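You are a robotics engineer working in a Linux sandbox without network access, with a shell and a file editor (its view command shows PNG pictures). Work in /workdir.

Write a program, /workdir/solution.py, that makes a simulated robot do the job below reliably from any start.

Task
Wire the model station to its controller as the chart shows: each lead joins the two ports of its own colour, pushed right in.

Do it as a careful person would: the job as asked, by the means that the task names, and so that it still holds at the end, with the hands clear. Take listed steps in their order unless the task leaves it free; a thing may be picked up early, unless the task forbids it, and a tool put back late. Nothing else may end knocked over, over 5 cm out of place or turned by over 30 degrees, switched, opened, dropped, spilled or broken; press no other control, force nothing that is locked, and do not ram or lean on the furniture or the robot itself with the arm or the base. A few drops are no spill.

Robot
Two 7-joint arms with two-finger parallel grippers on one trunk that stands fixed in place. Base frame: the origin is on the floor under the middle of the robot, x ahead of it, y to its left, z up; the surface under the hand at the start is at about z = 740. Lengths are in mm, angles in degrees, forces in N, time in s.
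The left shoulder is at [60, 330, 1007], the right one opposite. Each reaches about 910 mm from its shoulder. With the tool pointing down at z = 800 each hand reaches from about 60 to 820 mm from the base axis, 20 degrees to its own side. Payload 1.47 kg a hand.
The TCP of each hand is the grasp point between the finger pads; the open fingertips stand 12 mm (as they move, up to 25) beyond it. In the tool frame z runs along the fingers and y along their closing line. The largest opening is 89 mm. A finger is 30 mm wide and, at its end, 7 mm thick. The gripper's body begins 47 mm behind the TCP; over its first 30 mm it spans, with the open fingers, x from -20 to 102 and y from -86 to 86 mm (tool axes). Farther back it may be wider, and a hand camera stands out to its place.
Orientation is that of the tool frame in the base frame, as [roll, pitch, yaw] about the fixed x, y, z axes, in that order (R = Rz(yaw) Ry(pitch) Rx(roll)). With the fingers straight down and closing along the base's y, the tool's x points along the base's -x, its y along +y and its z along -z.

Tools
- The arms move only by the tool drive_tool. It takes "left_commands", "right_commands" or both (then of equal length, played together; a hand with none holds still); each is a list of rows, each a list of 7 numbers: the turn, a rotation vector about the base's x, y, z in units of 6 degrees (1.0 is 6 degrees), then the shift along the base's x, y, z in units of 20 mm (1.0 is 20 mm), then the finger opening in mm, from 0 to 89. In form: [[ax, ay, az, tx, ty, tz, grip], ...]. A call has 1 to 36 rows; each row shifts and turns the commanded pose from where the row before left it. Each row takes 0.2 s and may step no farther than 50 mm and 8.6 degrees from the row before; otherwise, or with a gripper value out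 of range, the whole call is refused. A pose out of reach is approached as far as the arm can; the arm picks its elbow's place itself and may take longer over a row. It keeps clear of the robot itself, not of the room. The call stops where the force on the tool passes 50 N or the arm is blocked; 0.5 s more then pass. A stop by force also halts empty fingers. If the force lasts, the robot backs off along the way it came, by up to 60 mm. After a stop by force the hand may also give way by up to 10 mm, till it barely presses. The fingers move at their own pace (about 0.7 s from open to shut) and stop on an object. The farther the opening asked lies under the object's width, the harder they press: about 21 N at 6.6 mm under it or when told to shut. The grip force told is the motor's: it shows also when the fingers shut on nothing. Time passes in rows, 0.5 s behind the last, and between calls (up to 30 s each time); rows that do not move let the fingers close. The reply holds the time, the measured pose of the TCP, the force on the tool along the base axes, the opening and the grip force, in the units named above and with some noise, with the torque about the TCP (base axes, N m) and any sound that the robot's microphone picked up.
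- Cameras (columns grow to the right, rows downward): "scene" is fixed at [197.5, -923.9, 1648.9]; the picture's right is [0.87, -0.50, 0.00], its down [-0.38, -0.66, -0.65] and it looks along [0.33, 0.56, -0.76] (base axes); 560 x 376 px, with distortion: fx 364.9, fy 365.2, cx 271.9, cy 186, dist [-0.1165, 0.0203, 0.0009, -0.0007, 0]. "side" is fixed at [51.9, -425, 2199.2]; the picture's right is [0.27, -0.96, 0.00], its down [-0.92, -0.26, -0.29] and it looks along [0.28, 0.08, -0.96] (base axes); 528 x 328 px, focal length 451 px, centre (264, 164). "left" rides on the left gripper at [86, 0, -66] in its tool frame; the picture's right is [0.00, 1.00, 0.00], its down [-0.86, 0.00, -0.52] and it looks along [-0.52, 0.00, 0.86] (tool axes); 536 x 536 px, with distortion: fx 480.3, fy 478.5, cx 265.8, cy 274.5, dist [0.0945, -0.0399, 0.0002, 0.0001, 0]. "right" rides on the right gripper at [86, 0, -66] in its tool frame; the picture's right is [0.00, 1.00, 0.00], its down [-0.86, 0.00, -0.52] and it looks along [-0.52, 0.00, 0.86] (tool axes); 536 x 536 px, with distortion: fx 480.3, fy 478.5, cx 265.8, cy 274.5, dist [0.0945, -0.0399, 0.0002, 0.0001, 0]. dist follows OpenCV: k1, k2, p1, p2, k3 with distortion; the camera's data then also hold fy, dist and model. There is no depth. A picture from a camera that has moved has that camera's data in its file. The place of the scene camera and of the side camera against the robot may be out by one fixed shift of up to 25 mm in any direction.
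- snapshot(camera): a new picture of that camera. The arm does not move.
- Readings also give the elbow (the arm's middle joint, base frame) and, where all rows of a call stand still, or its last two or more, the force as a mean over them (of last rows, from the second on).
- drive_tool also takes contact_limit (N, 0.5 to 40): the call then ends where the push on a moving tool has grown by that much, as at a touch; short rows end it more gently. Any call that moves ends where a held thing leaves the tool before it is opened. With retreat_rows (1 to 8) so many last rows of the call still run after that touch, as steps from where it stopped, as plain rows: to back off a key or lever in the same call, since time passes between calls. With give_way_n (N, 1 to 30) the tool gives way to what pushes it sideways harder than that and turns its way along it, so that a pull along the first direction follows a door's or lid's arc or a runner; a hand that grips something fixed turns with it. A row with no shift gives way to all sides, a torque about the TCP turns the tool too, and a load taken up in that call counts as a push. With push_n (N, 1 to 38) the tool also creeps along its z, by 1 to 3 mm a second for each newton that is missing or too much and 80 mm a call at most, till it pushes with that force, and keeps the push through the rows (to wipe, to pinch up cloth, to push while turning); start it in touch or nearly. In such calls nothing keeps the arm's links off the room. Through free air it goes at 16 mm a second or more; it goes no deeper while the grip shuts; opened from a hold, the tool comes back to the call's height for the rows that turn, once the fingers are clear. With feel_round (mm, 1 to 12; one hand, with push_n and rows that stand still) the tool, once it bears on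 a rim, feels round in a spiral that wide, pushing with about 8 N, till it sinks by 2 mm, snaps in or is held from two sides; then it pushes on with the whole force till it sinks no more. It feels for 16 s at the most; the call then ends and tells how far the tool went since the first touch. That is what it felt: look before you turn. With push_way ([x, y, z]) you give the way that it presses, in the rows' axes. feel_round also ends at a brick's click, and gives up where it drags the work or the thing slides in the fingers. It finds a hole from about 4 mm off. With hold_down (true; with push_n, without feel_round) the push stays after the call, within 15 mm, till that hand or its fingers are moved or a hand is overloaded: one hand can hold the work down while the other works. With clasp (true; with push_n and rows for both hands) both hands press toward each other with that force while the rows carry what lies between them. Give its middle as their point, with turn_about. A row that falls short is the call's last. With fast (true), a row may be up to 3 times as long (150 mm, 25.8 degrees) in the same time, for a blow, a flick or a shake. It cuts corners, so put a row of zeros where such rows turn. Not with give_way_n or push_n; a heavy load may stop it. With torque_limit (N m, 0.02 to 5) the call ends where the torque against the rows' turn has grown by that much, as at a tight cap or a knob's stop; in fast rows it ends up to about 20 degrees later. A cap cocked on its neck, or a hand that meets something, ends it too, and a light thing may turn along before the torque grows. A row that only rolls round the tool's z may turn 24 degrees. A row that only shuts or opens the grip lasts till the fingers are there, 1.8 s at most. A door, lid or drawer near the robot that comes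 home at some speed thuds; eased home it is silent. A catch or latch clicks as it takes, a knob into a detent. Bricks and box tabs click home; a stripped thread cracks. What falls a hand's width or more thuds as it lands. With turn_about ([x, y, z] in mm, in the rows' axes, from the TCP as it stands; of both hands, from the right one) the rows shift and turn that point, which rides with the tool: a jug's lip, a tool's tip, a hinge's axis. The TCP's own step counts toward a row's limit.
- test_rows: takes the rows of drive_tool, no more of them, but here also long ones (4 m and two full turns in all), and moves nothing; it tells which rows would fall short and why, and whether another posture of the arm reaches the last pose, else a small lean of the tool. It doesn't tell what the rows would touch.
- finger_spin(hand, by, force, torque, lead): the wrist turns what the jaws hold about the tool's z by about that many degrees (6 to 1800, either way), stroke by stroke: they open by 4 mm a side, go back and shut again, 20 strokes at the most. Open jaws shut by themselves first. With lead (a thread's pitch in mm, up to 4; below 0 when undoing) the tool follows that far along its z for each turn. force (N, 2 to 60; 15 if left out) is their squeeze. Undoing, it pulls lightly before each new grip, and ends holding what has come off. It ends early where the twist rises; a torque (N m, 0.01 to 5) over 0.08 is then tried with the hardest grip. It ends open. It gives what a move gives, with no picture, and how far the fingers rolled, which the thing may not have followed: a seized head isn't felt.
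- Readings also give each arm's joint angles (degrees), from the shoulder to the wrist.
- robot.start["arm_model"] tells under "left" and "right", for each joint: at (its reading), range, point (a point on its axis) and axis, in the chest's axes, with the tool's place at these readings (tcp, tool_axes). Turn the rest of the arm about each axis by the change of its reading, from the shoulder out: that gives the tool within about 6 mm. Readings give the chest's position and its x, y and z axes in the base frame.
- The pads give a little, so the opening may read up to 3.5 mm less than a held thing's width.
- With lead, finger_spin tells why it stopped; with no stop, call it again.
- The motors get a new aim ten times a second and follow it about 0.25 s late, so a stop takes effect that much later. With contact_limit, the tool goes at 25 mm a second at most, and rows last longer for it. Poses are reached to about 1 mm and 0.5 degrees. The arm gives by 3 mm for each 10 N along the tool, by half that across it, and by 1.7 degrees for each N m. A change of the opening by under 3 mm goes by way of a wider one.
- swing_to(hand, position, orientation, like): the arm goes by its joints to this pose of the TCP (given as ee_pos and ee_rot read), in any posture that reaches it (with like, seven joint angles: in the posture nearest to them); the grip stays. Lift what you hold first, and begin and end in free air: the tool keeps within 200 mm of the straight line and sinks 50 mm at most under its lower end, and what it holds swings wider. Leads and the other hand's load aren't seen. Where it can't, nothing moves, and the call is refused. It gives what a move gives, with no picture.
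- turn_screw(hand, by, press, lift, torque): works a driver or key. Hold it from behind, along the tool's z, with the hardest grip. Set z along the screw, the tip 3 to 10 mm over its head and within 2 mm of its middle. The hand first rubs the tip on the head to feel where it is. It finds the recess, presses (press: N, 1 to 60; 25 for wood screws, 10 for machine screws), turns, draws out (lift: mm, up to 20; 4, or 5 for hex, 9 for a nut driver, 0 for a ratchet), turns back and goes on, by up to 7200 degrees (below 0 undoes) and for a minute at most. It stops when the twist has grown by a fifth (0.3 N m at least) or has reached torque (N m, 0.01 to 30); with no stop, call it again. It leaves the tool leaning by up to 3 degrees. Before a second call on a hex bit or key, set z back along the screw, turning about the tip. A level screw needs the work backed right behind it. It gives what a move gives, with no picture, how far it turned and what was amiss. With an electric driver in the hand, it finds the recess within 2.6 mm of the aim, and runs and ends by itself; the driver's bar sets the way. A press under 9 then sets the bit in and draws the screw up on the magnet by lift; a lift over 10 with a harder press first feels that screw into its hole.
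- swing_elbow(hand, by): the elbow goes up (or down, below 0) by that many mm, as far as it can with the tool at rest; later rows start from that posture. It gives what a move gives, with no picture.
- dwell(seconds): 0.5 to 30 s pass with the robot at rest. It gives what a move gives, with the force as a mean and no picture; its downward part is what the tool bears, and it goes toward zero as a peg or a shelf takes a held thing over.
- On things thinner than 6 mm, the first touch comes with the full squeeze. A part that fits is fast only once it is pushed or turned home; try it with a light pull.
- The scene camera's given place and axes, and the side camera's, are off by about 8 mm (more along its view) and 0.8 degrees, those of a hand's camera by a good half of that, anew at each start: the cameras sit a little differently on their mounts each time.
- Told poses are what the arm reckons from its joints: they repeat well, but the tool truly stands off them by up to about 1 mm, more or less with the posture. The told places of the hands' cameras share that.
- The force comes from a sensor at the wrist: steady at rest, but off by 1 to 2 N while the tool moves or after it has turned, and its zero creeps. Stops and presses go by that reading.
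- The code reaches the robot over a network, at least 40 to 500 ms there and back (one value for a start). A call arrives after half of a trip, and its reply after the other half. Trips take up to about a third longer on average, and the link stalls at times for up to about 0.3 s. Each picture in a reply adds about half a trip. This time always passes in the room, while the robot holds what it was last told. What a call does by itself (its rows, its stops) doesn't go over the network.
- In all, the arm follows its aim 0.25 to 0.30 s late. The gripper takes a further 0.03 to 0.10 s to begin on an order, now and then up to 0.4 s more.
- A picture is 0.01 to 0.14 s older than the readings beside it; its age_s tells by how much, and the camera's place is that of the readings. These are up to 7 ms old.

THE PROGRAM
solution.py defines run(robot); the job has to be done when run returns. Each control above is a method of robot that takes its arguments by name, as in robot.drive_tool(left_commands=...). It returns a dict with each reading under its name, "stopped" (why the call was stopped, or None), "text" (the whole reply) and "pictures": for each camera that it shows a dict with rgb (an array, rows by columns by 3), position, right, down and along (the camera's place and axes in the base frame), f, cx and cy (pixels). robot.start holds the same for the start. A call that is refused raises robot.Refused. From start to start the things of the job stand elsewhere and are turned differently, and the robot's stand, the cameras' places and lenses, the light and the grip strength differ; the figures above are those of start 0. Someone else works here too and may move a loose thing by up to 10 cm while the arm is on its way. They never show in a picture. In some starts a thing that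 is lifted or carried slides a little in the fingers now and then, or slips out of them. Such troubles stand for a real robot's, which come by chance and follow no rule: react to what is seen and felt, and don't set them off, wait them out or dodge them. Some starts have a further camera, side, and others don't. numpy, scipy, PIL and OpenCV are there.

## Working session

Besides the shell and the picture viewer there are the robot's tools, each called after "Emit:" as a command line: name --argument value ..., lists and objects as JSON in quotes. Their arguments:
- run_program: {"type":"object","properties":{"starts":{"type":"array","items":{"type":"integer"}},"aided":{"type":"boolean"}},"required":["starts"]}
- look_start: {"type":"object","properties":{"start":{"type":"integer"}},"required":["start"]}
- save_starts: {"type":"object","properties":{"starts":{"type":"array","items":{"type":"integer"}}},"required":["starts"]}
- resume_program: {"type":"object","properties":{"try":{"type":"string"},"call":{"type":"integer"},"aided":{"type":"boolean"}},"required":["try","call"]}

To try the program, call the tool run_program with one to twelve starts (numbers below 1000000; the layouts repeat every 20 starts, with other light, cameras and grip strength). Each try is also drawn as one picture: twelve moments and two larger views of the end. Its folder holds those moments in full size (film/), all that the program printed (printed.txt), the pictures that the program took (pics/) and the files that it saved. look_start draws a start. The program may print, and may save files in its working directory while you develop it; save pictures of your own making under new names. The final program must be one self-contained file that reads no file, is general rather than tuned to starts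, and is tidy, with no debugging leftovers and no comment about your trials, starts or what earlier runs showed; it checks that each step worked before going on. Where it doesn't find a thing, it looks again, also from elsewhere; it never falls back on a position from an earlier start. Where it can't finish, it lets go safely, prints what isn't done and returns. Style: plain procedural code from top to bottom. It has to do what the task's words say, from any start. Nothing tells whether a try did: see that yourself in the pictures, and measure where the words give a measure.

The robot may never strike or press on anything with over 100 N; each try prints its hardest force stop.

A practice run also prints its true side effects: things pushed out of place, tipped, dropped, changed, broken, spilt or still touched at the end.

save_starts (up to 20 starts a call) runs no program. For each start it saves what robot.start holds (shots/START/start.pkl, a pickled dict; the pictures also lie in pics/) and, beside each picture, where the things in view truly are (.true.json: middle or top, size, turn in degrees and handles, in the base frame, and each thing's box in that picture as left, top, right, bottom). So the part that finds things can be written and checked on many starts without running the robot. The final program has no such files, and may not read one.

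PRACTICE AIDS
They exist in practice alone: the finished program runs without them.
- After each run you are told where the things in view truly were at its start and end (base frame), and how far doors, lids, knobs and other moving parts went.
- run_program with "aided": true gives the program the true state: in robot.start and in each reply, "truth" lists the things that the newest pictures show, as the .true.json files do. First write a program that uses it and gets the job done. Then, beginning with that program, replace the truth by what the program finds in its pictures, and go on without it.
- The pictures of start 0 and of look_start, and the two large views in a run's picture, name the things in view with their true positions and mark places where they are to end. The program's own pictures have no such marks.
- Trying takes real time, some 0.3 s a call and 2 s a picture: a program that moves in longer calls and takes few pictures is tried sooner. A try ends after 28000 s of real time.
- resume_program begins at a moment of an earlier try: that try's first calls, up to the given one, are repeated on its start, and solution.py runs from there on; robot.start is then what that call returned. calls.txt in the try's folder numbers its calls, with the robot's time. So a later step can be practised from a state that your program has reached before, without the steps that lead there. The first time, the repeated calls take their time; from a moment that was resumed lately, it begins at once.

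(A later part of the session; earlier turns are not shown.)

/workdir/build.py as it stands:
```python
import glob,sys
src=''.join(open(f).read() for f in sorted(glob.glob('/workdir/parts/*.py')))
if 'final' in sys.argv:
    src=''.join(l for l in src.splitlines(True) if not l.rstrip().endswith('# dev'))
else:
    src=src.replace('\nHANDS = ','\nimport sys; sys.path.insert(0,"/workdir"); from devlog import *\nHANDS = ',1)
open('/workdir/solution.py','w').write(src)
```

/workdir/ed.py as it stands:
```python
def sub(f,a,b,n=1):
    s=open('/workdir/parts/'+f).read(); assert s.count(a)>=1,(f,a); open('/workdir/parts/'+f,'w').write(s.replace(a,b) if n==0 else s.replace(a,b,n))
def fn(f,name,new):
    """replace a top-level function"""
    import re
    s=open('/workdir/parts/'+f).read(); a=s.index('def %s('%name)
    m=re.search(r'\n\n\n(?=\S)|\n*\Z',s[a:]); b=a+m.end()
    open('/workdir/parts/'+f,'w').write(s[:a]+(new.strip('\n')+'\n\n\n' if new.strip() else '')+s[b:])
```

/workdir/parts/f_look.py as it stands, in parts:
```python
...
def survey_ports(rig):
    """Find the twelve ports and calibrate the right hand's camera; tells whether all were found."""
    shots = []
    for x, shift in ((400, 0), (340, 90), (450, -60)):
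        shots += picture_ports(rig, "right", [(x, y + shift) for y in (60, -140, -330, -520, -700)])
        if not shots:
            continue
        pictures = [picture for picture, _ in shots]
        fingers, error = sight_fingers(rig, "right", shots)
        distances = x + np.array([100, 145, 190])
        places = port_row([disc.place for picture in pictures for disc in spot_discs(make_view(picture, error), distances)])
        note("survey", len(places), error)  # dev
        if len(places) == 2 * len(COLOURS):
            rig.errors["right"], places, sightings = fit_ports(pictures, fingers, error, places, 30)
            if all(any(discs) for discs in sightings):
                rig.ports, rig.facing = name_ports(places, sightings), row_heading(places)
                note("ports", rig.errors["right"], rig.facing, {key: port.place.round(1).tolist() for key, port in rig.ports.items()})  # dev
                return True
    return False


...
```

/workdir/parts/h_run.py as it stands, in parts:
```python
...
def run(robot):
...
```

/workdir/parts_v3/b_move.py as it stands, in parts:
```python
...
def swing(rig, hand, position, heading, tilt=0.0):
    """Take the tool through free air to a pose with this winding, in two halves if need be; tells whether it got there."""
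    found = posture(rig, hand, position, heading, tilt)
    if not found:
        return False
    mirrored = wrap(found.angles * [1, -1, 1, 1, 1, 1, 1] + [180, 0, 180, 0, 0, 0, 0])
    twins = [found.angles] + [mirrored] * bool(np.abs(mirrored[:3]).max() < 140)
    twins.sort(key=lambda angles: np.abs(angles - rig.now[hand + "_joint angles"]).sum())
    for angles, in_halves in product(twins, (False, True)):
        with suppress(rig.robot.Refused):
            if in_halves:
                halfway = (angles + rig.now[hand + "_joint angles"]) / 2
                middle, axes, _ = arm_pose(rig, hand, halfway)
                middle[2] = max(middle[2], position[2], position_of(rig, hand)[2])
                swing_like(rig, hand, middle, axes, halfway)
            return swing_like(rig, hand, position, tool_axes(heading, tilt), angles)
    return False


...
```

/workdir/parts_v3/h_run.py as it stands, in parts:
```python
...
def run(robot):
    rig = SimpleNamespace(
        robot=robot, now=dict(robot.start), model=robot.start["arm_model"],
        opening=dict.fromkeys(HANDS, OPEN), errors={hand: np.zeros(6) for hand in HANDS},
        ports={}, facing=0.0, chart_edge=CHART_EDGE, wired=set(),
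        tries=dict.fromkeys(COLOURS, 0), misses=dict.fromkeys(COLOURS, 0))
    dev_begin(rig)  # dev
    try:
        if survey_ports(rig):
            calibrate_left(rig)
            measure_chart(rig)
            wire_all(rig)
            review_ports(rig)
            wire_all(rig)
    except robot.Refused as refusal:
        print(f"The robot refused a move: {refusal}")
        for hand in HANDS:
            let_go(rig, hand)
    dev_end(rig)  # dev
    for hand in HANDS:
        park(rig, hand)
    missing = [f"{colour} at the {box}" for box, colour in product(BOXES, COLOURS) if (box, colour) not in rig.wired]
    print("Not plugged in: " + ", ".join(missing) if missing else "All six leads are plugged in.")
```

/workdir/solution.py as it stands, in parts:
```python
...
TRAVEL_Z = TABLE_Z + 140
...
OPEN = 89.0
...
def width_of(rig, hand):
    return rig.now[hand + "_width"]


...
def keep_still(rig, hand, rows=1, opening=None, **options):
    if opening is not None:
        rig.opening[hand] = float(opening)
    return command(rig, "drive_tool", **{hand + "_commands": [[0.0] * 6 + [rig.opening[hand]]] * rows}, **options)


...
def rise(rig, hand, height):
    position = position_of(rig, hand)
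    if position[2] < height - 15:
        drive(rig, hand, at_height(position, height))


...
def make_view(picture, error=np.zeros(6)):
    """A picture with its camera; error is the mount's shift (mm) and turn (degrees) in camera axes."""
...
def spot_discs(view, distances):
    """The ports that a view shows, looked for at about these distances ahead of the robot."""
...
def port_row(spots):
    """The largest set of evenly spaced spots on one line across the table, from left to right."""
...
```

```bash
cd /workdir && cat parts/g_* 
```

```text
# ---------------------------------------------------------------- plugs

FINGERTIP = 25.0          # nearly shut fingers reach so far beyond the TCP
GRIP_Z = TABLE_Z + FINGERTIP + 1.5
OVER_CABLES = 3.2         # so much higher, the fingertips pass over cables that lie on the table
SAG = 2.0                 # degrees by which the wrist yields to the push into a port
RUN_UP = 24.0             # a push into a port begins so far out
SEATED = BODY[1] + GRIP   # the TCP's distance from a port that the held plug is in


def has_room(rig, position, axes, opening=24):
    """Whether the hand can be here without meeting the board, the plugs, boxes and fittings on it, or the chart."""
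    parts = [((0, 105), (-48, 48), (-100, -47)), ((-50, 50), (-50, 50), (-300, -100))]
    parts += [((-half, half), (-opening / 2 - thick, opening / 2 + thick), length)
              for half, thick, length in ((17, 8, (0, FINGERTIP)), (17, 17, (-30, 0)), (22, 47, (-110, -30)))]
    points = np.vstack([block(position, axes, *spans) for spans in parts])
    depth, left = board_coordinates(rig, points)
    obstacles = ((-23, 96, 52, 16), (-46, 0, 10, 50), (-3, 86, 33, 83), (12, 86, 33, 105),
                 (105, np.inf, rig.chart_edge + 5, np.inf))
    return not any(((depth > front) & (depth < back) & (left < end) & (points[:, 2] < TABLE_Z + top)).any()
                   for front, back, end, top in obstacles)


def strain_along(rig, hand, path, winding, tilt=0.0):
    """The arm's worst strain at these positions; infinite if one is out of reach."""
    worst = 0.0
    for position in path:
        found = posture(rig, hand, position, winding, tilt)
        if not found:
            return np.inf
        worst = max(worst, found.strain)
    return worst


def over_plug(plug, height):
    return at_height(plug.place - GRIP * way(plug.heading), height)


def before_port(rig, key, distance):
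    """The TCP's place with the held plug in line with a port, so far short of being in."""
    return rig.ports[key].place - (SEATED + distance) * way(rig.facing) + (GRIP_Z - PLUG_Z) * UP


def beside_port(rig, key, side):
    """A place from which the camera sees a port past the held plug."""
    return at_height(before_port(rig, key, RUN_UP), TRAVEL_Z) + 46 * side * way(rig.facing + 90)


def plan_carry(rig, plug, key):
    """The hand and the windings with which a plug is best picked up and put in, or None."""
    low, high, axes = over_plug(plug, GRIP_Z), over_plug(plug, TRAVEL_Z), tool_axes(plug.heading)
    if not (has_room(rig, low, axes, plug.opening) and has_room(rig, high, axes, OPEN)):
        return None
    entry, plans = before_port(rig, key, -5), []
    for hand in HANDS:
        picks = [(strain_along(rig, hand, [low, high], start), start) for start in windings(plug.heading)]
        path = [entry, at_height(entry, TRAVEL_Z - 25), beside_port(rig, key, -SIDE[hand])]
        for end in windings(rig.facing):
            strain = strain_along(rig, hand, path, end)
            plans += [(strain + pick + 1.5 * abs(end - start), hand, start, end) for pick, start in picks]
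    cost, hand, start, end = min(plans)
    return SimpleNamespace(hand=hand, start=start, end=end) if np.isfinite(cost) else None


def let_go(rig, hand):
    keep_still(rig, hand, opening=np.clip(width_of(rig, hand) + 12, 24, OPEN))
    rise(rig, hand, TRAVEL_Z)


def holds_plug(rig, hand):
    return -2.0 < width_of(rig, hand) - 2 * HALF_WIDTH < 1.5


def look_closely(rig, hand, winding, plug):
    """Stand over a plug and give it as it lies now, or None."""
    if not go_look(rig, hand, over_plug(plug, TRAVEL_Z), winding, winding=winding):
        return None
    seen = find_plugs(look_down(rig, hand), plug.colour)
    note("close", [(other.place[:2].round(1).tolist(), other.heading, round(other.score, 2), other.state, other.opening, int(other.clear_ahead)) for other in seen])  # dev
    return min(seen, key=lambda other: np.linalg.norm(other.place - plug.place), default=None)


def sight_plug(rig, plug, key):
    """Look at a plug till it lies where it is expected. Gives it and a plan for it, or None twice."""
    for _ in range(3):
        plan = plan_carry(rig, plug, key)
        note("plan", key, plug.place.round(1), plug.heading, plan)  # dev
        expected, plug = plug, plan and look_closely(rig, plan.hand, plan.start, plug)
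        if not plug:
            break
        if np.linalg.norm(plug.place - expected.place) < 25 and abs(wrap(plug.heading - expected.heading)) < 10:
            plan.start += wrap(plug.heading - plan.start)
            return plug, plan
    return None, None


def pick_plug(rig, hand, plug):
    """Take a plug off the table. Gives how much nearer to the fingertips than usual it is held, or None."""
    axes, place = tool_axes(plug.heading), over_plug(plug, GRIP_Z + (plug.state != FREE) * OVER_CABLES)
    if drive(rig, hand, place + (22 if plug.state == FREE else 50) * UP, axes, plug.opening):
        drive(rig, hand, place, axes, step=5, contact_limit=5)
    off = position_of(rig, hand) - place
    note("down", off, plug.opening, plug.state)  # dev
    if np.linalg.norm(off[:2]) < 3 and -3 < off[2] < 1.5:
        keep_still(rig, hand, opening=0)
        note("shut", width_of(rig, hand), force_on(rig, hand))  # dev
        if holds_plug(rig, hand):
            if plug.state == FREE:
                rise(rig, hand, TRAVEL_Z)
            elif not draw(rig, hand, over_plug(plug, TRAVEL_Z)):
                lay_down(rig, hand)
            if holds_plug(rig, hand):
                return place[2] - GRIP_Z
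    let_go(rig, hand)
    return None


def carry_plug(rig, hand, start, target, end):
    """Carry the held plug along the front of the boxes; tells whether it arrived in the hand."""
    here = position_of(rig, hand)
    if np.linalg.norm(target - here) > 200:
        midway = (here + target) / 2
        midway -= max(0, board_coordinates(rig, midway)[0] + 130) * way(rig.facing)
        swing(rig, hand, midway, (start + end) / 2)
    return holds_plug(rig, hand) and swing(rig, hand, target, end) and holds_plug(rig, hand)


def sight_port(rig, hand, key):
    """How far a port lies from where it is thought to be, by a picture from here; None if it does not show."""
    port = rig.ports[key]
    disc = measure_disc(make_view(photograph(rig, hand), rig.errors[hand]), port.place, rig.facing, 10)
    return disc.place - port.place if disc and resembles(disc, port) else None


def push_in(rig, hand, ready):
    """From just before a port, push the held plug in till it snaps and try it with a light pull; tells whether it is fast."""
    forward, axes = way(rig.facing), tool_axes(rig.facing, SAG)
    drive(rig, hand, ready + 25 * UP, axes)
    drive(rig, hand, ready, axes, step=5, contact_limit=8)
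    note("ready", position_of(rig, hand) - ready, width_of(rig, hand))  # dev
    if np.linalg.norm(position_of(rig, hand) - ready) > 3:
        return False
    for force, spiral, near_enough in ((16, 5, -1), (20, 1, 2)):
        if not holds_plug(rig, hand):
            return False
        reply = keep_still(rig, hand, rows=3, push_n=force, push_way=forward.tolist(), feel_round=spiral)
        pushed = position_of(rig, hand)
        short = RUN_UP - (pushed - ready) @ forward
        note("feel", force, "short %.1f" % short, pushed - ready, rig.now[hand + "_ee_rot"][1], "snap" in reply["text"], reply["text"].split("first touch:")[-1][:20].split("\n")[0], (reply["stopped"] or "")[30:70])  # dev
        if short > 7:
            return False
        if "snap" in reply["text"] or short < near_enough:
            drive(rig, hand, pushed - 3 * forward, step=1.5)
            gave = (pushed - position_of(rig, hand)) @ forward
            note("pull", "gave %.1f" % gave, force_on(rig, hand), width_of(rig, hand))  # dev
            drive(rig, hand, position_of(rig, hand) + 3 * forward, step=2)
            if gave < 1.0 and holds_plug(rig, hand):
                return True
    return False


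def lay_down(rig, hand):
    """Lower whatever the hand still holds to the table, and let go."""
    if width_of(rig, hand) > 1 and position_of(rig, hand)[2] > GRIP_Z + 8:
        drive(rig, hand, at_height(position_of(rig, hand), GRIP_Z + 4), step=5, contact_limit=4)
    let_go(rig, hand)


def put_back(rig, lead, plug, plan):
    """Draw a plug that did not go in away from the boxes and lay it in the open, near where it lay before."""
    hand = plan.hand
    clear = position_of(rig, hand) - 30 * way(rig.facing)
    if not (holds_plug(rig, hand) and drive(rig, hand, clear, step=5, contact_limit=13)):
        return let_go(rig, hand)
    rise(rig, hand, TRAVEL_Z)
    if carry_plug(rig, hand, plan.end, over_plug(plug, TRAVEL_Z), plan.start):
        spot = SimpleNamespace(place=plug.place, heading=plug.heading, distance=0)
        target = plan_shift(rig, lead, SimpleNamespace(spot=spot, hand=hand, winding=plan.start, tilt=0.0))
        if target:
            draw(rig, hand, target.end)
    lay_down(rig, hand)


def wire_plug(rig, lead, plug, plan, key, raised):
    """Take the held plug to its port; tells whether it sits there."""
    hand, offset, start = plan.hand, None, plan.start
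    for side in (-SIDE[hand], SIDE[hand]):
        if offset is None and carry_plug(rig, hand, start, beside_port(rig, key, side), plan.end):
            offset, start = sight_port(rig, hand, key), plan.end
            note("port offset", offset)  # dev
    dev_drop(rig, hand, key, keep_still)  # dev
    if offset is not None and push_in(rig, hand, before_port(rig, key, RUN_UP) + offset + raised * UP):
        let_go(rig, hand)
        rig.wired.add(key)
    else:
        put_back(rig, lead, plug, plan)
    if offset is None or np.linalg.norm(offset) > 6:
        review_ports(rig)
    return key in rig.wired


def wire_lead(rig, lead):
    """Plug in those plugs of a lead that lie ready, taking poorer ones in later tries; tells whether one was taken."""
    colour, keys, taken = lead.colour, free_ports(rig, lead.colour), False
    leftward = sum(way(plug.heading + 90) for plug in lead.plugs)
    plugs = [plug for plug in lead.plugs if in_front(rig, plug) or len(keys) == 1]
    plugs.sort(key=lambda plug: (not plan_carry(rig, plug, keys[0]), plug.state, plug.place @ leftward))
    for key, expected in zip(keys, plugs):
        plug, plan = sight_plug(rig, expected, key)
        if not plan or rig.tries[colour] < (6 if plug.state == BLOCKED else 3 if plug.score < 0.85 else 0):
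            break
        raised = pick_plug(rig, plan.hand, plug)
        taken = taken or raised is not None
        if raised is None or not wire_plug(rig, lead, plug, plan, key, raised):
            break
        rig.tries[colour] = 0
    return taken


# ---------------------------------------------------------------- cables

def holds_cable(rig, hand):
    return 1.0 < width_of(rig, hand) < 5.5


def touching(place, axes):
    """The TCP's place when the lowest part of the fingertips touches the table here."""
    return at_height(place, TABLE_Z) - axes @ [-13 * np.sign(axes[2, 0].round(2)), 0, FINGERTIP]


def approach(place, axes):
    """Where the hand first stands and looks, and where it then touches the table, to take a cable."""
    return [touching(place, axes) - distance * axes[:, 2] for distance in (115, 0)]


def cable_grips(rig, lead, spots, distance):
    """The ways to take a cable about so far from its end, the best first. The hand leans where it has to stretch."""
    options = sorted(product(spots, (0, 20)), key=lambda option: (
        abs(option[0].distance - distance) + 3 * (24 - option[0].opening) + option[1]))
    for spot, lean in options:
        if any(np.linalg.norm(spot.place - anchor) < 60 for anchor in anchors_of(rig, lead)):
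            continue
        for heading, hand in product((spot.heading, spot.heading + 180), ("left", "right")):
            tilt = lean * np.sign((spot.place - shoulder_of(rig, hand)) @ way(heading))
            path = approach(spot.place, tool_axes(heading, tilt))
            if has_room(rig, path[1], tool_axes(heading, tilt), spot.opening):
                for winding in windings(heading):
                    if strain_along(rig, hand, path, winding, tilt) < 40:
                        yield SimpleNamespace(spot=spot, hand=hand, winding=winding, tilt=tilt)


def pinch(rig, hand, entry, bottom, axes, opening):
    """Feel for the table with the fingertips at entry, slide them on to bottom just over it and shut them."""
    if drive(rig, hand, entry - (16 if board_coordinates(rig, entry)[1] > 30 else 50) * axes[:, 2], axes, opening):
        drive(rig, hand, entry - 4.5 * UP, axes, step=3, contact_limit=4)
    note("touch", position_of(rig, hand) - entry, opening)  # dev
    if position_of(rig, hand)[2] < entry[2] + 5.5:
        drive(rig, hand, position_of(rig, hand) + 0.7 * UP)
        if np.linalg.norm(bottom - entry) > 1:
            drive(rig, hand, position_of(rig, hand) + bottom - entry + 0.8 * UP, step=5, contact_limit=6)
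        keep_still(rig, hand, opening=0)
        note("pinched", width_of(rig, hand), position_of(rig, hand) - bottom)  # dev


def pick_cable(rig, colour, grip):
    """Take a cable off the table at or near a spot; tells whether the hand has it."""
    hand, place = grip.hand, grip.spot.place
    stand = approach(place, tool_axes(grip.winding, grip.tilt))[0]
    aside = stand + 50 * UP + 50 * way(rig.facing + 135)
    aside = aside if posture(rig, hand, aside, grip.winding, grip.tilt) else stand
    if not (go_look(rig, hand, aside, grip.winding, grip.tilt, grip.winding, 24) and drive(rig, hand, stand)):
        return False
    spots = [spot for spot in cable_spots(look_down(rig, hand), colour)
             if np.linalg.norm(spot.place - place) < 40 and abs(wrap(2 * (spot.heading - grip.winding))) < 50]
    for spot in sorted(spots, key=lambda spot: np.linalg.norm(spot.place - place) - spot.opening):
        axes = tool_axes(grip.winding + wrap(2 * (spot.heading - grip.winding)) / 2, grip.tilt)
        bottom = touching(spot.place, axes)
        if has_room(rig, bottom, axes, spot.opening):
            pinch(rig, hand, bottom, bottom, axes, spot.opening)
            if holds_cable(rig, hand):
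                return True
            let_go(rig, hand)
            break
    return False


def take_cable(rig, lead, spots, distance, plan_for):
    """Take a lead by its cable at a spot for which there is a plan. Gives the grip and the plan, or None twice."""
    tried = []
    for grip in cable_grips(rig, lead, spots, distance):
        plan = all(np.linalg.norm(grip.spot.place - place) > 35 for place in tried) and plan_for(rig, lead, grip)
        if plan:
            note("take", lead.colour, grip, plan)  # dev
            if pick_cable(rig, lead.colour, grip):
                return grip, plan
            tried.append(grip.spot.place)
            if len(tried) == 5:
                break
    return None, None


def loose_ends(lead):
    return [plug.place - HALF_PLUG * way(plug.heading) for plug in lead.plugs]


def anchors_of(rig, lead):
    """Where a lead's cable leaves those of its plugs that are in."""
    return [rig.ports[key].place - 40 * way(rig.facing) for key in rig.wired if key[1] == lead.colour]


def plan_fetch(rig, lead, grip):
    """A way to lift a lead clear of the others and to lay it out in front of the board's left end, or None."""
    hand, place = grip.hand, grip.spot.place
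    outward = at_height(place - shoulder_of(rig, hand), 0)
    hanging = max(grip.spot.distance, CABLE - grip.spot.distance) + 2 * HALF_PLUG
    tops = [at_height(place - outward * max(0, 1 - reach / np.linalg.norm(outward)), TABLE_Z + height)
            for height, reach in product((min(hanging + 130, 580), 520, 450, 380, 300), (520, 420, 320))]
    top = next((top for top in tops if strain_along(rig, hand, [top], grip.winding, grip.tilt) < 40), None)
    if top is None:
        return None
    ends = loose_ends(lead) or [place + 200 * way(rig.facing)]
    turned = grip.winding + wrap(rig.facing + 90 - heading_of(np.mean(ends, 0) - place))
    headings = sorted(rig.facing + np.array([0, 180, 360]), key=lambda heading: abs(heading - turned))
    depths = sorted((-165, -215, -115), key=lambda depth: -room_at(
        lead.tops, [on_board(rig, depth, left, 0) for left in (60, 100, 140)]).min().clip(max=50))
    for high, heading, depth, left in product((top[2] - TABLE_Z, 450), headings[:2], depths, (150, 190, 230)):
        path = [on_board(rig, depth, left + shift, height)
                for shift, height in ((120, max(high, 450)), (40, 300), (-80, 300), (-300, 35))]
        if strain_along(rig, hand, path, heading) < 40:
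            return SimpleNamespace(top=top, heading=heading, path=path)
    return None


def fetch_lead(rig, lead):
    """Lift a loose lead by its middle and lay it down with its plugs side by side; tells whether it was taken."""
    spots = spots_along(lead.tops, lead.colour, loose_ends(lead) or [on_board(rig, 400, 250, 0)])
    grip, plan = take_cable(rig, lead, spots, CABLE / 2 - 15 * (rig.tries[lead.colour] // 3), plan_fetch)
    if not grip:
        return False
    hand = grip.hand
    going = draw(rig, hand, position_of(rig, hand) + 30 * UP) and draw(rig, hand, plan.top)
    going = going and holds_cable(rig, hand) and swing(rig, hand, plan.path[0], plan.heading)
    for point in plan.path[1:]:
        going = going and holds_cable(rig, hand) and drive(rig, hand, point, step=15)
    note("laid", going, width_of(rig, hand))  # dev
    if not going and holds_cable(rig, hand):
        draw(rig, hand, approach(grip.spot.place, axes_of(rig, hand))[0])
    lay_down(rig, hand)
    return True


def plan_shift(rig, lead, grip):
    """Where to draw a lead so that its nearest loose plug comes to lie in the open and the cable stays slack, or None."""
    spot, axes = grip.spot, tool_axes(grip.winding, grip.tilt)
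    reach = spot.distance + HALF_PLUG
    plug = min([plug.place for plug in lead.plugs], key=lambda place: np.linalg.norm(place - spot.place),
               default=spot.place + reach * way(spot.heading))
    targets = np.array([on_board(rig, depth, left, 6)
                        for depth, left in product(range(-290, -100, 20), range(-480, 280, 30))])
    trailing = np.linalg.norm(plug - targets, axis=1, keepdims=True) + 1e-6
    landings = targets + (plug - spot.place if reach < 110 else (plug - targets) * np.minimum(1, reach / trailing))
    travel = np.linalg.norm(targets - spot.place, axis=1)
    merit = room_at(lead.tops, landings).clip(max=60) - 0.1 * travel
    sound = (travel > 60) & (room_at(lead.tops, targets) > 5) & (board_coordinates(rig, landings)[0] < -85)
    for anchor in anchors_of(rig, lead):
        sound &= np.linalg.norm(targets - anchor, axis=1) < CABLE - spot.distance - 70
    for target in targets[sound][np.argsort(-merit[sound])][:20]:
        path = [touching(place, axes) + 50 * UP for place in np.linspace(spot.place, target, 8)]
        if (all(has_room(rig, position, axes) for position in path[2:])
                and strain_along(rig, grip.hand, [path[-1], path[-1] - 50 * UP], grip.winding, grip.tilt) < 40):
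            return SimpleNamespace(end=path[-1])
    return None


def shift_held(rig, hand, plan):
    going = draw(rig, hand, position_of(rig, hand) - 50 * axes_of(rig, hand)[:, 2]) and draw(rig, hand, plan.end)
    note("shifted", going, width_of(rig, hand), plan.end)  # dev
    lay_down(rig, hand)


def shift_by_cable(rig, lead):
    """Draw the loose plug of a half-wired lead into the open by its cable; tells whether the cable was taken."""
    spots = spots_along(lead.tops, lead.colour, anchors_of(rig, lead) + loose_ends(lead))
    spots = [spot for spot in spots if spot.distance < CABLE + 50]
    for spot in spots:
        if spot.end == 0:
            spot.distance, spot.heading = max(CABLE - spot.distance, 45), spot.heading + 180
    grip, plan = take_cable(rig, lead, spots, 45 + 15 * (rig.tries[lead.colour] // 3), plan_shift)
    if grip:
        shift_held(rig, grip.hand, plan)
    return bool(grip)


def plug_grip(rig, plug):
    """A way to take hold of a plug that lies awkwardly, or None. The hand leans where it has to clear the boxes.
    Where they can, the fingers come down ahead of a crowded plug and slide back, pushing away what lies beside it."""
    run_ins = (54, 0) if plug.clear_ahead and plug.state != FREE else (0,)
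    rolls = (0, 12, -12) if rig.tries[plug.colour] % 2 else (12, -12, 0)
    for run_in, roll, reverse, hand in product(run_ins, rolls, (0, 180), HANDS):
        heading, axes = plug.heading + reverse, tool_axes(plug.heading, 0, roll) @ turn("z", reverse)
        opening = 20 if run_in or roll or plug.state == FREE else plug.opening
        bottom = over_plug(plug, PLUG_Z) - (FINGERTIP - HALF_WIDTH + 0.3 * abs(roll)) * axes[:, 2]
        entry = bottom + run_in * way(plug.heading)
        stand = entry - 115 * axes[:, 2]
        if all(has_room(rig, position, axes, opening) for position in (bottom, entry, stand)):
            for winding in windings(heading):
                if strain_along(rig, hand, [bottom, stand], winding) < 40:
                    return SimpleNamespace(spot=SimpleNamespace(place=plug.place, heading=plug.heading, distance=0),
                                           hand=hand, winding=winding, tilt=0.0, axes=axes, opening=opening,
                                           stand=stand, entry=entry, bottom=bottom)
    return None


def shift_by_plug(rig, lead):
    """Take a loose plug, any way round, and lay it in the open; tells whether one was taken."""
    for expected in sorted(lead.plugs, key=lambda plug: (in_front(rig, plug), -plug.state, not plug.clear_ahead)):
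        grip = plug_grip(rig, expected)
        plug = grip and look_closely(rig, grip.hand, grip.winding, expected)
        grip = plug and plug_grip(rig, plug)
        plan = grip and plan_shift(rig, lead, grip)
        note("by plug", expected.place, grip and (grip.hand, grip.winding, grip.bottom, grip.entry, grip.opening), plan)  # dev
        if plan and go_look(rig, grip.hand, grip.stand, grip.winding, winding=grip.winding, opening=grip.opening):
            pinch(rig, grip.hand, grip.entry, grip.bottom, grip.axes, grip.opening)
            if 1 < width_of(rig, grip.hand) < grip.opening - 2:
                shift_held(rig, grip.hand, plan)
                return True
            let_go(rig, grip.hand)
    return False
```

```bash
cd /workdir && cat parts/h_*; cat dev_cfg.py devlog.py ed.py lg.sh
```

```text
# ---------------------------------------------------------------- the job

def work_on(rig, lead):
    """Take the first step that can be taken with a lead; at every third try the steps come in another order."""
    rig.tries[lead.colour] += 1
    loose, change = len(free_ports(rig, lead.colour)) == 2, rig.tries[lead.colour] % 3 == 0
    by_cable = fetch_lead if loose else shift_by_cable
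    if loose and not at_hand(rig, lead):
        steps = (wire_lead, shift_by_plug, by_cable) if change else (by_cable, wire_lead, shift_by_plug)
    else:
        steps = (wire_lead, by_cable, shift_by_plug) if change else (wire_lead, shift_by_plug, by_cable)
    for step in steps:
        if step(rig, lead):
            return


def wire_all(rig):
    """Work on the leads till all are in or none is worth another try. A lead once begun comes first."""
    for _ in range(60):
        ranks = {colour: (rig.tries[colour] // 5, len(free_ports(rig, colour)))
                 for colour in COLOURS if free_ports(rig, colour) and rig.tries[colour] < 15}
        if not ranks:
            return
        first = [colour for colour in ranks if ranks[colour] == min(ranks.values())]
        lead = search(rig, first, max(rig.tries[colour] for colour in first))
        note("=== round", lead.colour, rig.tries[lead.colour])  # dev
        work_on(rig, lead)


def run(robot):
    rig = SimpleNamespace(
        robot=robot, now=dict(robot.start), model=robot.start.get("arm_model"),
        opening=dict.fromkeys(HANDS, OPEN), errors={hand: np.zeros(6) for hand in HANDS},
        ports={}, facing=0.0, chart_edge=CHART_EDGE, wired=set(), tries=dict.fromkeys(COLOURS, 0))
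    dev_begin(rig)  # dev
    if dev_resume(rig, globals()): return  # dev
    try:
        if survey_ports(rig):
            calibrate_left(rig)
            measure_chart(rig)
            wire_all(rig)
            review_ports(rig)
            wire_all(rig)
    except robot.Refused as refusal:
        print(f"The robot refused a move: {refusal}")
        for hand in HANDS:
            let_go(rig, hand)
    dev_end(rig)  # dev
    for hand in HANDS:
        park(rig, hand)
    missing = [f"{colour} at the {box}" for box, colour in product(BOXES, COLOURS) if (box, colour) not in rig.wired]
    print("Not plugged in: " + ", ".join(missing) if missing else "All six leads are plugged in.")
import os,re
start=int(re.search(r'start(\d+)',os.getcwd()).group(1))
RESUME=None
DROPS=[('station','white'),('controller','yellow'),('station','black')] if 1000<=start<2000 else []
import pickle,numpy as np,cv2,time,os
from types import SimpleNamespace
np.set_printoptions(precision=1,suppress=True,linewidth=250,legacy='1.25')
D=SimpleNamespace(rig=None,n=0,f=None)
PAL=dict(red=(255,0,0),black=(0,0,0),yellow=(255,255,0),green=(0,200,0),white=(255,255,255),blue=(0,0,255))
def dev_begin(rig):
    D.rig=rig; D.f=open('log.txt','w',buffering=1); D.calls=0
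    robot=rig.robot
    class P:
        Refused=robot.Refused
        def __getattr__(s,name):
            def f(**kw):
                D.calls+=1
                try: r=getattr(robot,name)(**kw)
                except robot.Refused as e:
                    note('REFUSED',name,str(e)[:300],{k:np.round(v,0) for k,v in kw.items() if k in('position','like')}); raise
                ex=[l for l in r['text'].split('\n') if l.startswith(('heard','stopped')) or 'short' in l or 'reach' in l]
                if ex and 'feel_round' not in kw: note('   >>',name,[l[:150] for l in ex])
                return r
            return f
    rig.robot=P()
def note(*a):
    if D.f: print('%d|%.0f'%(D.calls,D.rig.now['clock']),*[('%.1f'%x if isinstance(x,float) else x) for x in a],file=D.f)
def dev_picture(rig,hand,picture):
    D.n+=1
    if D.f:
        st={k:v for k,v in vars(rig).items() if k not in('robot','now')}
        st['now']={k:v for k,v in rig.now.items() if k not in('pictures','arm_model')}
        pic={k:v for k,v in picture.items() if k!='rgb'}
        pickle.dump((hand,pic,st),open('s%03d.pkl'%D.calls,'wb'))
        cv2.imwrite('s%03d.png'%D.calls,picture['rgb'][...,::-1])
def paint(top):
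    im=np.full(top.seen.shape+(3,),60,np.uint8); im[top.seen]=(120,60,120); im[top.table]=(170,140,110)
    for c in PAL: im[top.masks[c]]=PAL[c]
    return im
def dev_top(rig,top):
    if D.f: cv2.imwrite('t%03d.png'%D.calls,paint(top)[::-1,:,::-1])
def dev_end(rig):
    note('END',len(rig.wired),rig.tries)
    pickle.dump(({k:p.place for k,p in rig.ports.items()},rig.facing),open('ports.pkl','wb'))

D.drops=set()
def dev_drop(rig,hand,key,keep_still):
    """practice only: open the fingers once in front of chosen ports"""
    if key in D.drops:
        D.drops.discard(key); note('DROP',key); keep_still(rig,hand,opening=24); keep_still(rig,hand,opening=0)

def dev_resume(rig,g):
    """practice only: /workdir/dev_cfg.py may set DROPS, or RESUME=(run,n) and a function body(rig,m)"""
    cfg={}; exec(open('/workdir/dev_cfg.py').read(),cfg); D.drops=set(cfg.get('DROPS',()))
    if not cfg.get('RESUME'): return False
    run,n=cfg['RESUME']; hand,pic,st=pickle.load(open('/workdir/runs/%s/s%03d.pkl'%(run,n),'rb'))
    now={**st.pop('now'),**rig.now}; vars(rig).update(st); rig.now=now; D.calls=n
    rig.tries=dict.fromkeys(rig.tries,0)
    cfg['body'](rig,SimpleNamespace(**g)); dev_end(rig); print(sorted(rig.wired)); return True
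def sub(f,a,b,n=1):
    s=open('/workdir/parts/'+f).read(); assert s.count(a)>=1,(f,a); open('/workdir/parts/'+f,'w').write(s.replace(a,b) if n==0 else s.replace(a,b,n))
def fn(f,name,new):
    """replace a top-level function"""
    import re
    s=open('/workdir/parts/'+f).read(); a=s.index('def %s('%name)
    m=re.search(r'\n\n\n(?=\S)|\n*\Z',s[a:]); b=a+m.end()
    open('/workdir/parts/'+f,'w').write(s[:a]+(new.strip('\n')+'\n\n\n' if new.strip() else '')+s[b:])
#!/bin/bash
# compact log
sed -e "s/'chest position[^']*', //; s/'chest axes[^']*', //; s/'stopped in row [0-9]* (\(left\|right\) hand): it sank and bears again.*/SANK/; s/'the \(left\|right\) tool went since the first touch:/went/; s/namespace//; s/; the commanded pose.*//; s/np.float64//g" $1/log.txt | cut -c1-${2:-200}
```

```bash
cd /workdir && cp -r parts parts_v4 && python3 - <<'E'
from ed import *
fn('g_act.py','let_go','''
def let_go(rig, hand):
    """Release, rise clear and open wide, so that no cable stays caught on the fingers."""
    keep_still(rig, hand, opening=np.clip(width_of(rig, hand) + 12, 24, OPEN))
    rise(rig, hand, TRAVEL_Z)
    keep_still(rig, hand, opening=OPEN)
''')
E
python3 build.py final; awk 'length>120 {print FILENAME": "FNR": "length}' solution.py; python3 -m pyflakes solution.py 2>&1 | head; python3 - <<'E'
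import re
s=open('/workdir/solution.py').read()
names=re.findall(r'^def (\w+)',s,re.M)+re.findall(r'^([A-Z_]+) =',s,re.M)
print([n for n in names if len(re.findall(r'\b'+n+r'\b',s))<2])
E
grep -n -B3 -A2 '^# -----' solution.py | cat -A | cut -c1-60 | head -80; ls runs; cat runs/011_start47/printed.txt; ./lg.sh runs/011_start47 160 | head -120
```

```text
solution.py: 207: 123
solution.py: 777: 124
solution.py: 1038: 126
solution.py: 1246: 122
python3.13: No module named pyflakes
['run']
18-UP = np.array([0.0, 0.0, 1.0])$
19-$
20-$
21:# -------------------------------------------------------
22-$
23-def turn(axis, degrees):$
--$
66-    half = kernels.shape[-1] // 2$
67-    return np.roll(fft.irfft2(spectra, shape), (half, hal
68-$
69:# -------------------------------------------------------
70-$
71-SIDE = {"right": 1, "left": -1}$
--$
237-$
238-$
239-$
240:# ------------------------------------------------------
241-$
242-def make_view(picture, error=np.zeros(6)):$
--$
344-    return np.concatenate([off / 1.0, error[:3] / 6.0, e
345-$
346-$
347:# ------------------------------------------------------
348-$
349-DISC = 11.0$
--$
504-    return best if misfit(best) < 0.5 * misfit(places) -
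505-$
506-$
507:# ------------------------------------------------------
508-$
509-PLUG_Z = TABLE_Z + 6$
--$
725-    return int((sizes > 80).sum())$
726-$
727-$
728:# ------------------------------------------------------
729-$
730-CHART_EDGE = 50.0         # the chart stands behind the 
--$
902-    return sum(in_front(rig, plug) for plug in lead.plug
903-$
904-$
905:# ------------------------------------------------------
906-$
907-FINGERTIP = 25.0          # nearly shut fingers reach so
--$
1114-    return taken$
1115-$
1116-$
1117:# -----------------------------------------------------
1118-$
1119-def holds_cable(rig, hand):$
--$
1319-    return False$
1320-$
1321-$
1322:# -----------------------------------------------------
1323-$
1324-def work_on(rig, lead):$
002_start0
003_start0
004_start0
004_start14
004_start18
004_start19
004_start2
004_start4
004_start5
004_start7
005_start0
005_start20
006_start0
006_start18
006_start2
006_start5
007_start1
007_start10
007_start18
007_start3
007_start5
007_start6
007_start8
007_start9
008_start1016
008_start113
008_start20043
008_start275
008_start31
008_start5017
008_start52
008_start77706
009_start21
009_start24
009_start25
009_start27
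009_start28
009_start30
009_start33
009_start37
010_start27
011_start1011
011_start1012
011_start1014
011_start1015
011_start47
011_start48
011_start56
011_start59
All six leads are plugged in.
11|20 survey 12 [-1.7 -2.6 -2.4 -0.   0.  -0.2]
11|20 ports [-1.8 -2.6 -2.4 -0.   0.  -0.2] 0.5 {('controller', 'red'): [520.8, -143.0, 780.2], ('controller', 'black'): [521.3, -189.2, 779.9], ('controller', 
18|33 left [-0.9  4.2  5.4  0.   0.   0.5] [-0.   4.   5.5 -0.1 -0.4  0.5]
20|36 chart 25
23|43 search right [('red', 2, [(236, -57, 106, 0.94, 0), (274, -46, 108, 0.93, 0)]), ('white', 3, [(436, 21, 62, 0.94, 0), (472, 2, 63, 0.93, 0)]), ('blue', 3,
23|43 === round red 0
23|43 plan ('controller', 'red') [273.5 -46.5 746. ] 108.0 (hand='left', start=108.0, end=0.4964695746651273)
26|50 close [([234.5, -56.5], 106.0, 0.94, 0, 30, 1), ([272.5, -46.0], 108.0, 0.93, 0, 30, 1)]
28|54 down [ 0.  -0.8 -0.1] 30 0
29|55 shut 12.2 [ 0.  -0.4  0.6]
33|61 port offset [-1.5  0.2  0. ]
35|65 ready [ 0.6 -0.3  0.2] 12.2
36|70 feel 16 short -0.9 [24.9  0.1  0.8] 0.0 True  [7.0, -0.3, 0.8] it sank and bears again, or is held from
37|71 pull gave 0.1 [ 4.5 -2.2 -2. ] 12.2
40|75 plan ('station', 'red') [235.5 -57.  746. ] 106.0 (hand='right', start=106.0, end=0.4964695746651273)
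43|80 close [([233.0, -57.5], 100.0, 0.93, 0, 30, 1)]
45|84 down [-0.5  0.3 -0.5] 30 0
46|85 shut 12.2 [ 0.2 -0.1 -0.2]
50|92 port offset [-0.1  0.5  0. ]
52|96 ready [-0.6 -0.9 -0.1] 12.5
53|101 feel 16 short -0.4 [24.4  0.5 -0.3] -0.2 True  [6.6, 0.0, 0.7]  it sank and bears again, or is held fro
54|102 pull gave 0.1 [ 5.  -0.7 -3. ] 12.5
60|110 search right [('white', 3, [(449, 12, 62, 0.94, 0), (486, -6, 60, 0.93, 0)]), ('blue', 3, [(310, -36, 89, 0.9, 0), (362, -52, 116, 0.89, 0)])]
60|110 === round white 0
60|110 plan ('controller', 'white') [485.5  -6.5 746. ] 60.0 (hand='right', start=60.0, end=0.4964695746651273)
62|113 close [([447.0, 9.0], 61.0, 0.9, 0, 30, 1), ([484.0, -9.0], 59.0, 0.89, 0, 30, 1)]
64|117 down [ 0.   0.1 -0.4] 30 0
65|118 shut 12.5 [-0.1  0.   0.5]
69|125 port offset [-0.2  1.1  0. ]
71|129 ready [0.7 1.  0.2] 12.5
72|134 feel 16 short -1.3 [25.3  0.5  0.1] -0.5 True  [7.3, 0.2, 1.1]  it sank and bears again, or is held fro
73|135 pull gave 0.2 [ 6.2 -0.3 -3.7] 12.5
76|139 plan ('station', 'white') [449.   12.5 746. ] 62.0 (hand='right', start=62.0, end=0.4964695746651273)
79|145 close [([439.0, -8.0], 68.0, 0.88, 0, 30, 1)]
81|149 down [-0.3  0.5  0.8] 30 0
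82|150 shut 12.5 [0.  0.1 0.2]
86|156 port offset [-0.   1.2  0. ]
88|162 ready [-0.3  0.1  0.5] 12.5
89|166 feel 16 short -1.3 [25.3 -0.3  0.5] -0.6 True  [6.8, 0.1, 0.9]  it sank and bears again, or is held fro
90|168 pull gave 0.2 [ 4.6 -2.  -2.4] 12.5
96|175 search right [('blue', 2, [(314, -46, 105, 0.9, 0)])]
100|183 search left [('black', 2, [(736, 221, 6, 0.87, 0), (740, 181, 7, 0.78, 2)]), ('yellow', 1, [(846, 74, 24, 0.92, 0), (862, 38, 27, 0.91, 0)]), ('green', 
100|183 === round yellow 0
100|183 take yellow (spot=namespace(place=array([624., -58., 746.]), heading=94.95045861977452, opening=24, end=0, distance=243.2962153767712), hand='left', win
106|196    >> drive_tool ["stopped in row 7 (left hand): the force on the tool changed by as much as was asked
106|199 touch [0.  0.2 0.4] 24
108|201 pinched 2.3 [0.  0.2 1.1]
121|242 laid True 2.3
127|253 search right [('yellow', 2, [(440, -52, 93, 0.94, 0), (376, -22, 98, 0.92, 0)]), ('blue', 1, [(314, -48, 106, 0.91, 0)])]
127|253 === round yellow 1
127|253 plan ('controller', 'yellow') [439.5 -52.5 746. ] 93.0 (hand='right', start=93.0, end=0.4964695746651273)
129|257 close [([439.0, -54.0], 93.0, 0.93, 0, 30, 1), ([375.5, -23.5], 98.0, 0.91, 0, 30, 1)]
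131|261 down [ 0.3 -0.5  0.1] 30 0
132|263 shut 12.2 [ 0.  -0.1 -0.1]
136|269 port offset [-0.1  1.2  0. ]
138|272 ready [-0.1 -0.7  0.4] 12.5
139|277 feel 16 short -0.2 [24.2  0.   0.9] -0.7 True  [7.2, 0.4, 1.0]  it sank and bears again, or is held fro
140|278 pull gave 0.2 [ 6.6  0.3 -3.7] 12.2
143|283 plan ('station', 'yellow') [375.5 -22.5 746. ] 98.0 (hand='right', start=98.0, end=0.4964695746651273)
146|288 close [([359.0, -31.0], 90.0, 0.92, 0, 30, 1)]
148|292 down [ 0.   0.9 -0.1] 30 0
149|293 shut 12.5 [-0.4  0.   0.2]
153|298 port offset [-0.3  0.4  0. ]
155|302 ready [ 0.8 -0.2 -0.6] 12.5
156|307 feel 16 short -1.8 [25.8  0.4 -0.2] -0.8 True  [7.3, -0.2, 1.3]  it sank and bears again, or is held fro
157|308 pull gave 0.1 [ 4.8 -1.3 -2.6] 12.2
163|316 search right [('blue', 3, [(314, -48, 106, 0.9, 0)])]
167|322 search left [('black', 2, [(737, 221, 6, 0.89, 0), (742, 181, 7, 0.79, 1)]), ('green', 1, [(833, 198, 7, 0.93, 0), (838, 158, 8, 0.9, 0)]), ('blue', 3, 
167|322 === round green 0
167|322 take green (spot=namespace(place=array([590.5, 160.2, 746. ]), heading=41.63536262160878, opening=24, end=0, distance=222.71367636772817), hand='left', 
173|330    >> drive_tool ["stopped in row 8 (left hand): the force on the tool changed by as much as was asked
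173|332 touch [0.3 0.3 0.2] 24
175|335 pinched 2.7 [-0.1  0.1  1.2]
188|378 laid True 2.7
194|389 search right [('green', 3, [(382, -57, 95, 0.91, 0), (446, -8, 81, 0.89, 0)]), ('blue', 2, [(314, -48, 106, 0.91, 0)])]
194|389 === round green 1
194|389 plan ('controller', 'green') [446.   -7.5 746. ] 81.0 (hand='right', start=81.0, end=0.4964695746651273)
196|393 close [([445.0, -10.0], 81.0, 0.89, 0, 30, 1), ([381.5, -59.0], 95.0, 0.81, 0, 30, 1)]
198|397 down [ 0.6 -0.   0.4] 30 0
199|398 shut 12.5 [-0.1 -0.2  0.2]
203|405 port offset [0.  0.9 0. ]
205|408 ready [ 0.4 -0.3 -0.6] 12.5
206|412 feel 16 short -1.0 [25.   0.   0.9] -1.2 True  [13.9, 0.5, 1.9]  it sank and bears again, or is held fro
207|414 pull gave 0.2 [ 6.7  0.3 -4.3] 12.5
210|417 plan ('station', 'green') [382. -57. 746.] 95.0 (hand='right', start=95.0, end=0.4964695746651273)
213|422 close [([381.0, -59.0], 99.0, 0.9, 0, 30, 1)]
215|426 down [-0.6 -0.  -0.5] 30 0
216|428 shut 12.5 [0.3 0.2 0.1]
220|434 port offset [-0.3  0.7  0. ]
222|438 ready [-0.3 -0.8  0.1] 12.5
223|443 feel 16 short -1.6 [25.6  0.3 -0.4] -0.2 True  [6.7, 0.0, 0.7]  it sank and bears again, or is held fro
224|444 pull gave 0.1 [ 5.6 -0.8 -2.7] 12.5
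230|452 search right [('blue', 2, [(338, -160, 96, 0.91, 0)])]
234|460 search left [('black', 1, [(736, 221, 6, 0.88, 0), (740, 182, 8, 0.86, 0)]), ('blue', 2, [(338, -160, 96, 0.91, 0)])]
234|460 === round black 0
234|460 take black (spot=namespace(place=array([483.3, 152.9, 746. ]), heading=98.30660870385145, opening=24, end=0, distance=254.40547402504095), hand='left', 
240|469    >> drive_tool ["stopped in row 7 (left hand): the force on the tool changed by as much as was asked
240|472 touch [0.3 0.1 0.2] 24
242|474 pinched 2.3 [-0.1  0.2  1.3]
254|512 laid True 1.9
260|522 search right [('black', 4, [(336, -32, 90, 0.9, 0), (387, -39, 84, 0.88, 0)]), ('blue', 2, [(338, -162, 98, 0.91, 1)])]
260|522 === round black 1
260|522 plan ('controller', 'black') [387. -39. 746.] 84.0 (hand='left', start=84.0, end=0.4964695746651273)
264|530 close [([334.5, -31.0], 90.0, 0.92, 0, 30, 1), ([385.5, -39.0], 85.0, 0.9, 0, 30, 1)]
266|534 down [-0.2 -0.  -0.1] 30 0
267|535 shut 12.5 [-0.2 -0.1 -0.1]
270|539 port offset [-0.7  0.4  0. ]
272|543 ready [-0.5 -0.4  0.1] 12.2
273|548 feel 16 short -2.8 [26.8 -0.3  1.2] -1.2 True  [7.7, -0.4, 1.2] it sank and bears again, or is held from
274|549 pull gave 0.2 [ 4.6 -2.1 -1.7] 12.2
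277|553 plan ('station', 'black') [335.5 -31.5 746. ] 90.0 (hand='right', start=90.0, end=0.4964695746651273)
280|560 close [([334.5, -33.5], 90.0, 0.91, 0, 30, 1)]
282|564 down [-0.1 -0.3  0. ] 30 0
283|566 shut 12.5 [-0.1 -0.1 -0.2]
287|571 port offset [-0.1  0.9  0. ]
289|576 ready [ 0.2 -0.1 -0.8] 12.5
290|581 feel 16 short -0.3 [24.3  0.1 -1. ] -0.5 True  [7.3, 0.3, 0.7]  it sank and bears again, or is held fro
291|582 pull gave 0.1 [ 5.4 -0.8 -3.4] 12.5
297|589 search right [('blue', 3, [(344, -162, 98, 0.9, 0)])]
301|597 search left [('blue', 3, [(344, -162, 98, 0.9, 0)])]
```

```bash
cd /workdir && python3 - <<'E'
from ed import *
sub('h_run.py','''def run(robot):
    rig''','''def run(robot):
    robot.start.setdefault("arm_model", None)  # dev
    rig''')
sub('h_run.py','robot.start.get("arm_model")','robot.start["arm_model"]')
sub('b_move.py','"""Take the tool through free air to a pose with this winding, in two halves if need be; tells whether it got there."""','"""Swing through free air to a pose with this winding, in two halves if need be; tells whether it got there."""')
sub('f_look.py','''        places = port_row([disc.place for picture in pictures for disc in spot_discs(make_view(picture, error), distances)])
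''','''        discs = [disc for picture in pictures for disc in spot_discs(make_view(picture, error), distances)]
        places = port_row([disc.place for disc in discs])
''')
sub('g_act.py','"""From just before a port, push the held plug in till it snaps and try it with a light pull; tells whether it is fast."""','"""From just before a port, push the held plug in till it snaps; tells whether it then withstands a light pull."""')
sub('g_act.py','"""Where to draw a lead so that its nearest loose plug comes to lie in the open and the cable stays slack, or None."""','"""Where to draw a lead so that its nearest loose plug lands in the open and the cable stays slack, or None."""')
s=open('build.py').read()
s=s.replace("src=''.join(open(f).read() for f in sorted(glob.glob('/workdir/parts/*.py')))","src='\\n\\n\\n'.join(open(f).read().strip('\\n') for f in sorted(glob.glob('/workdir/parts/*.py')))+'\\n'")
open('build.py','w').write(s)
E
python3 build.py final; awk 'length>120 {print FILENAME": "FNR": "length}' solution.py; grep -n "dev\|note(" solution.py; python3 -c "import ast;ast.parse(open('/workdir/solution.py').read())"; wc solution.py; cp solution.py final_v1.py
```

```text
 1370  8300 67068 solution.py
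```

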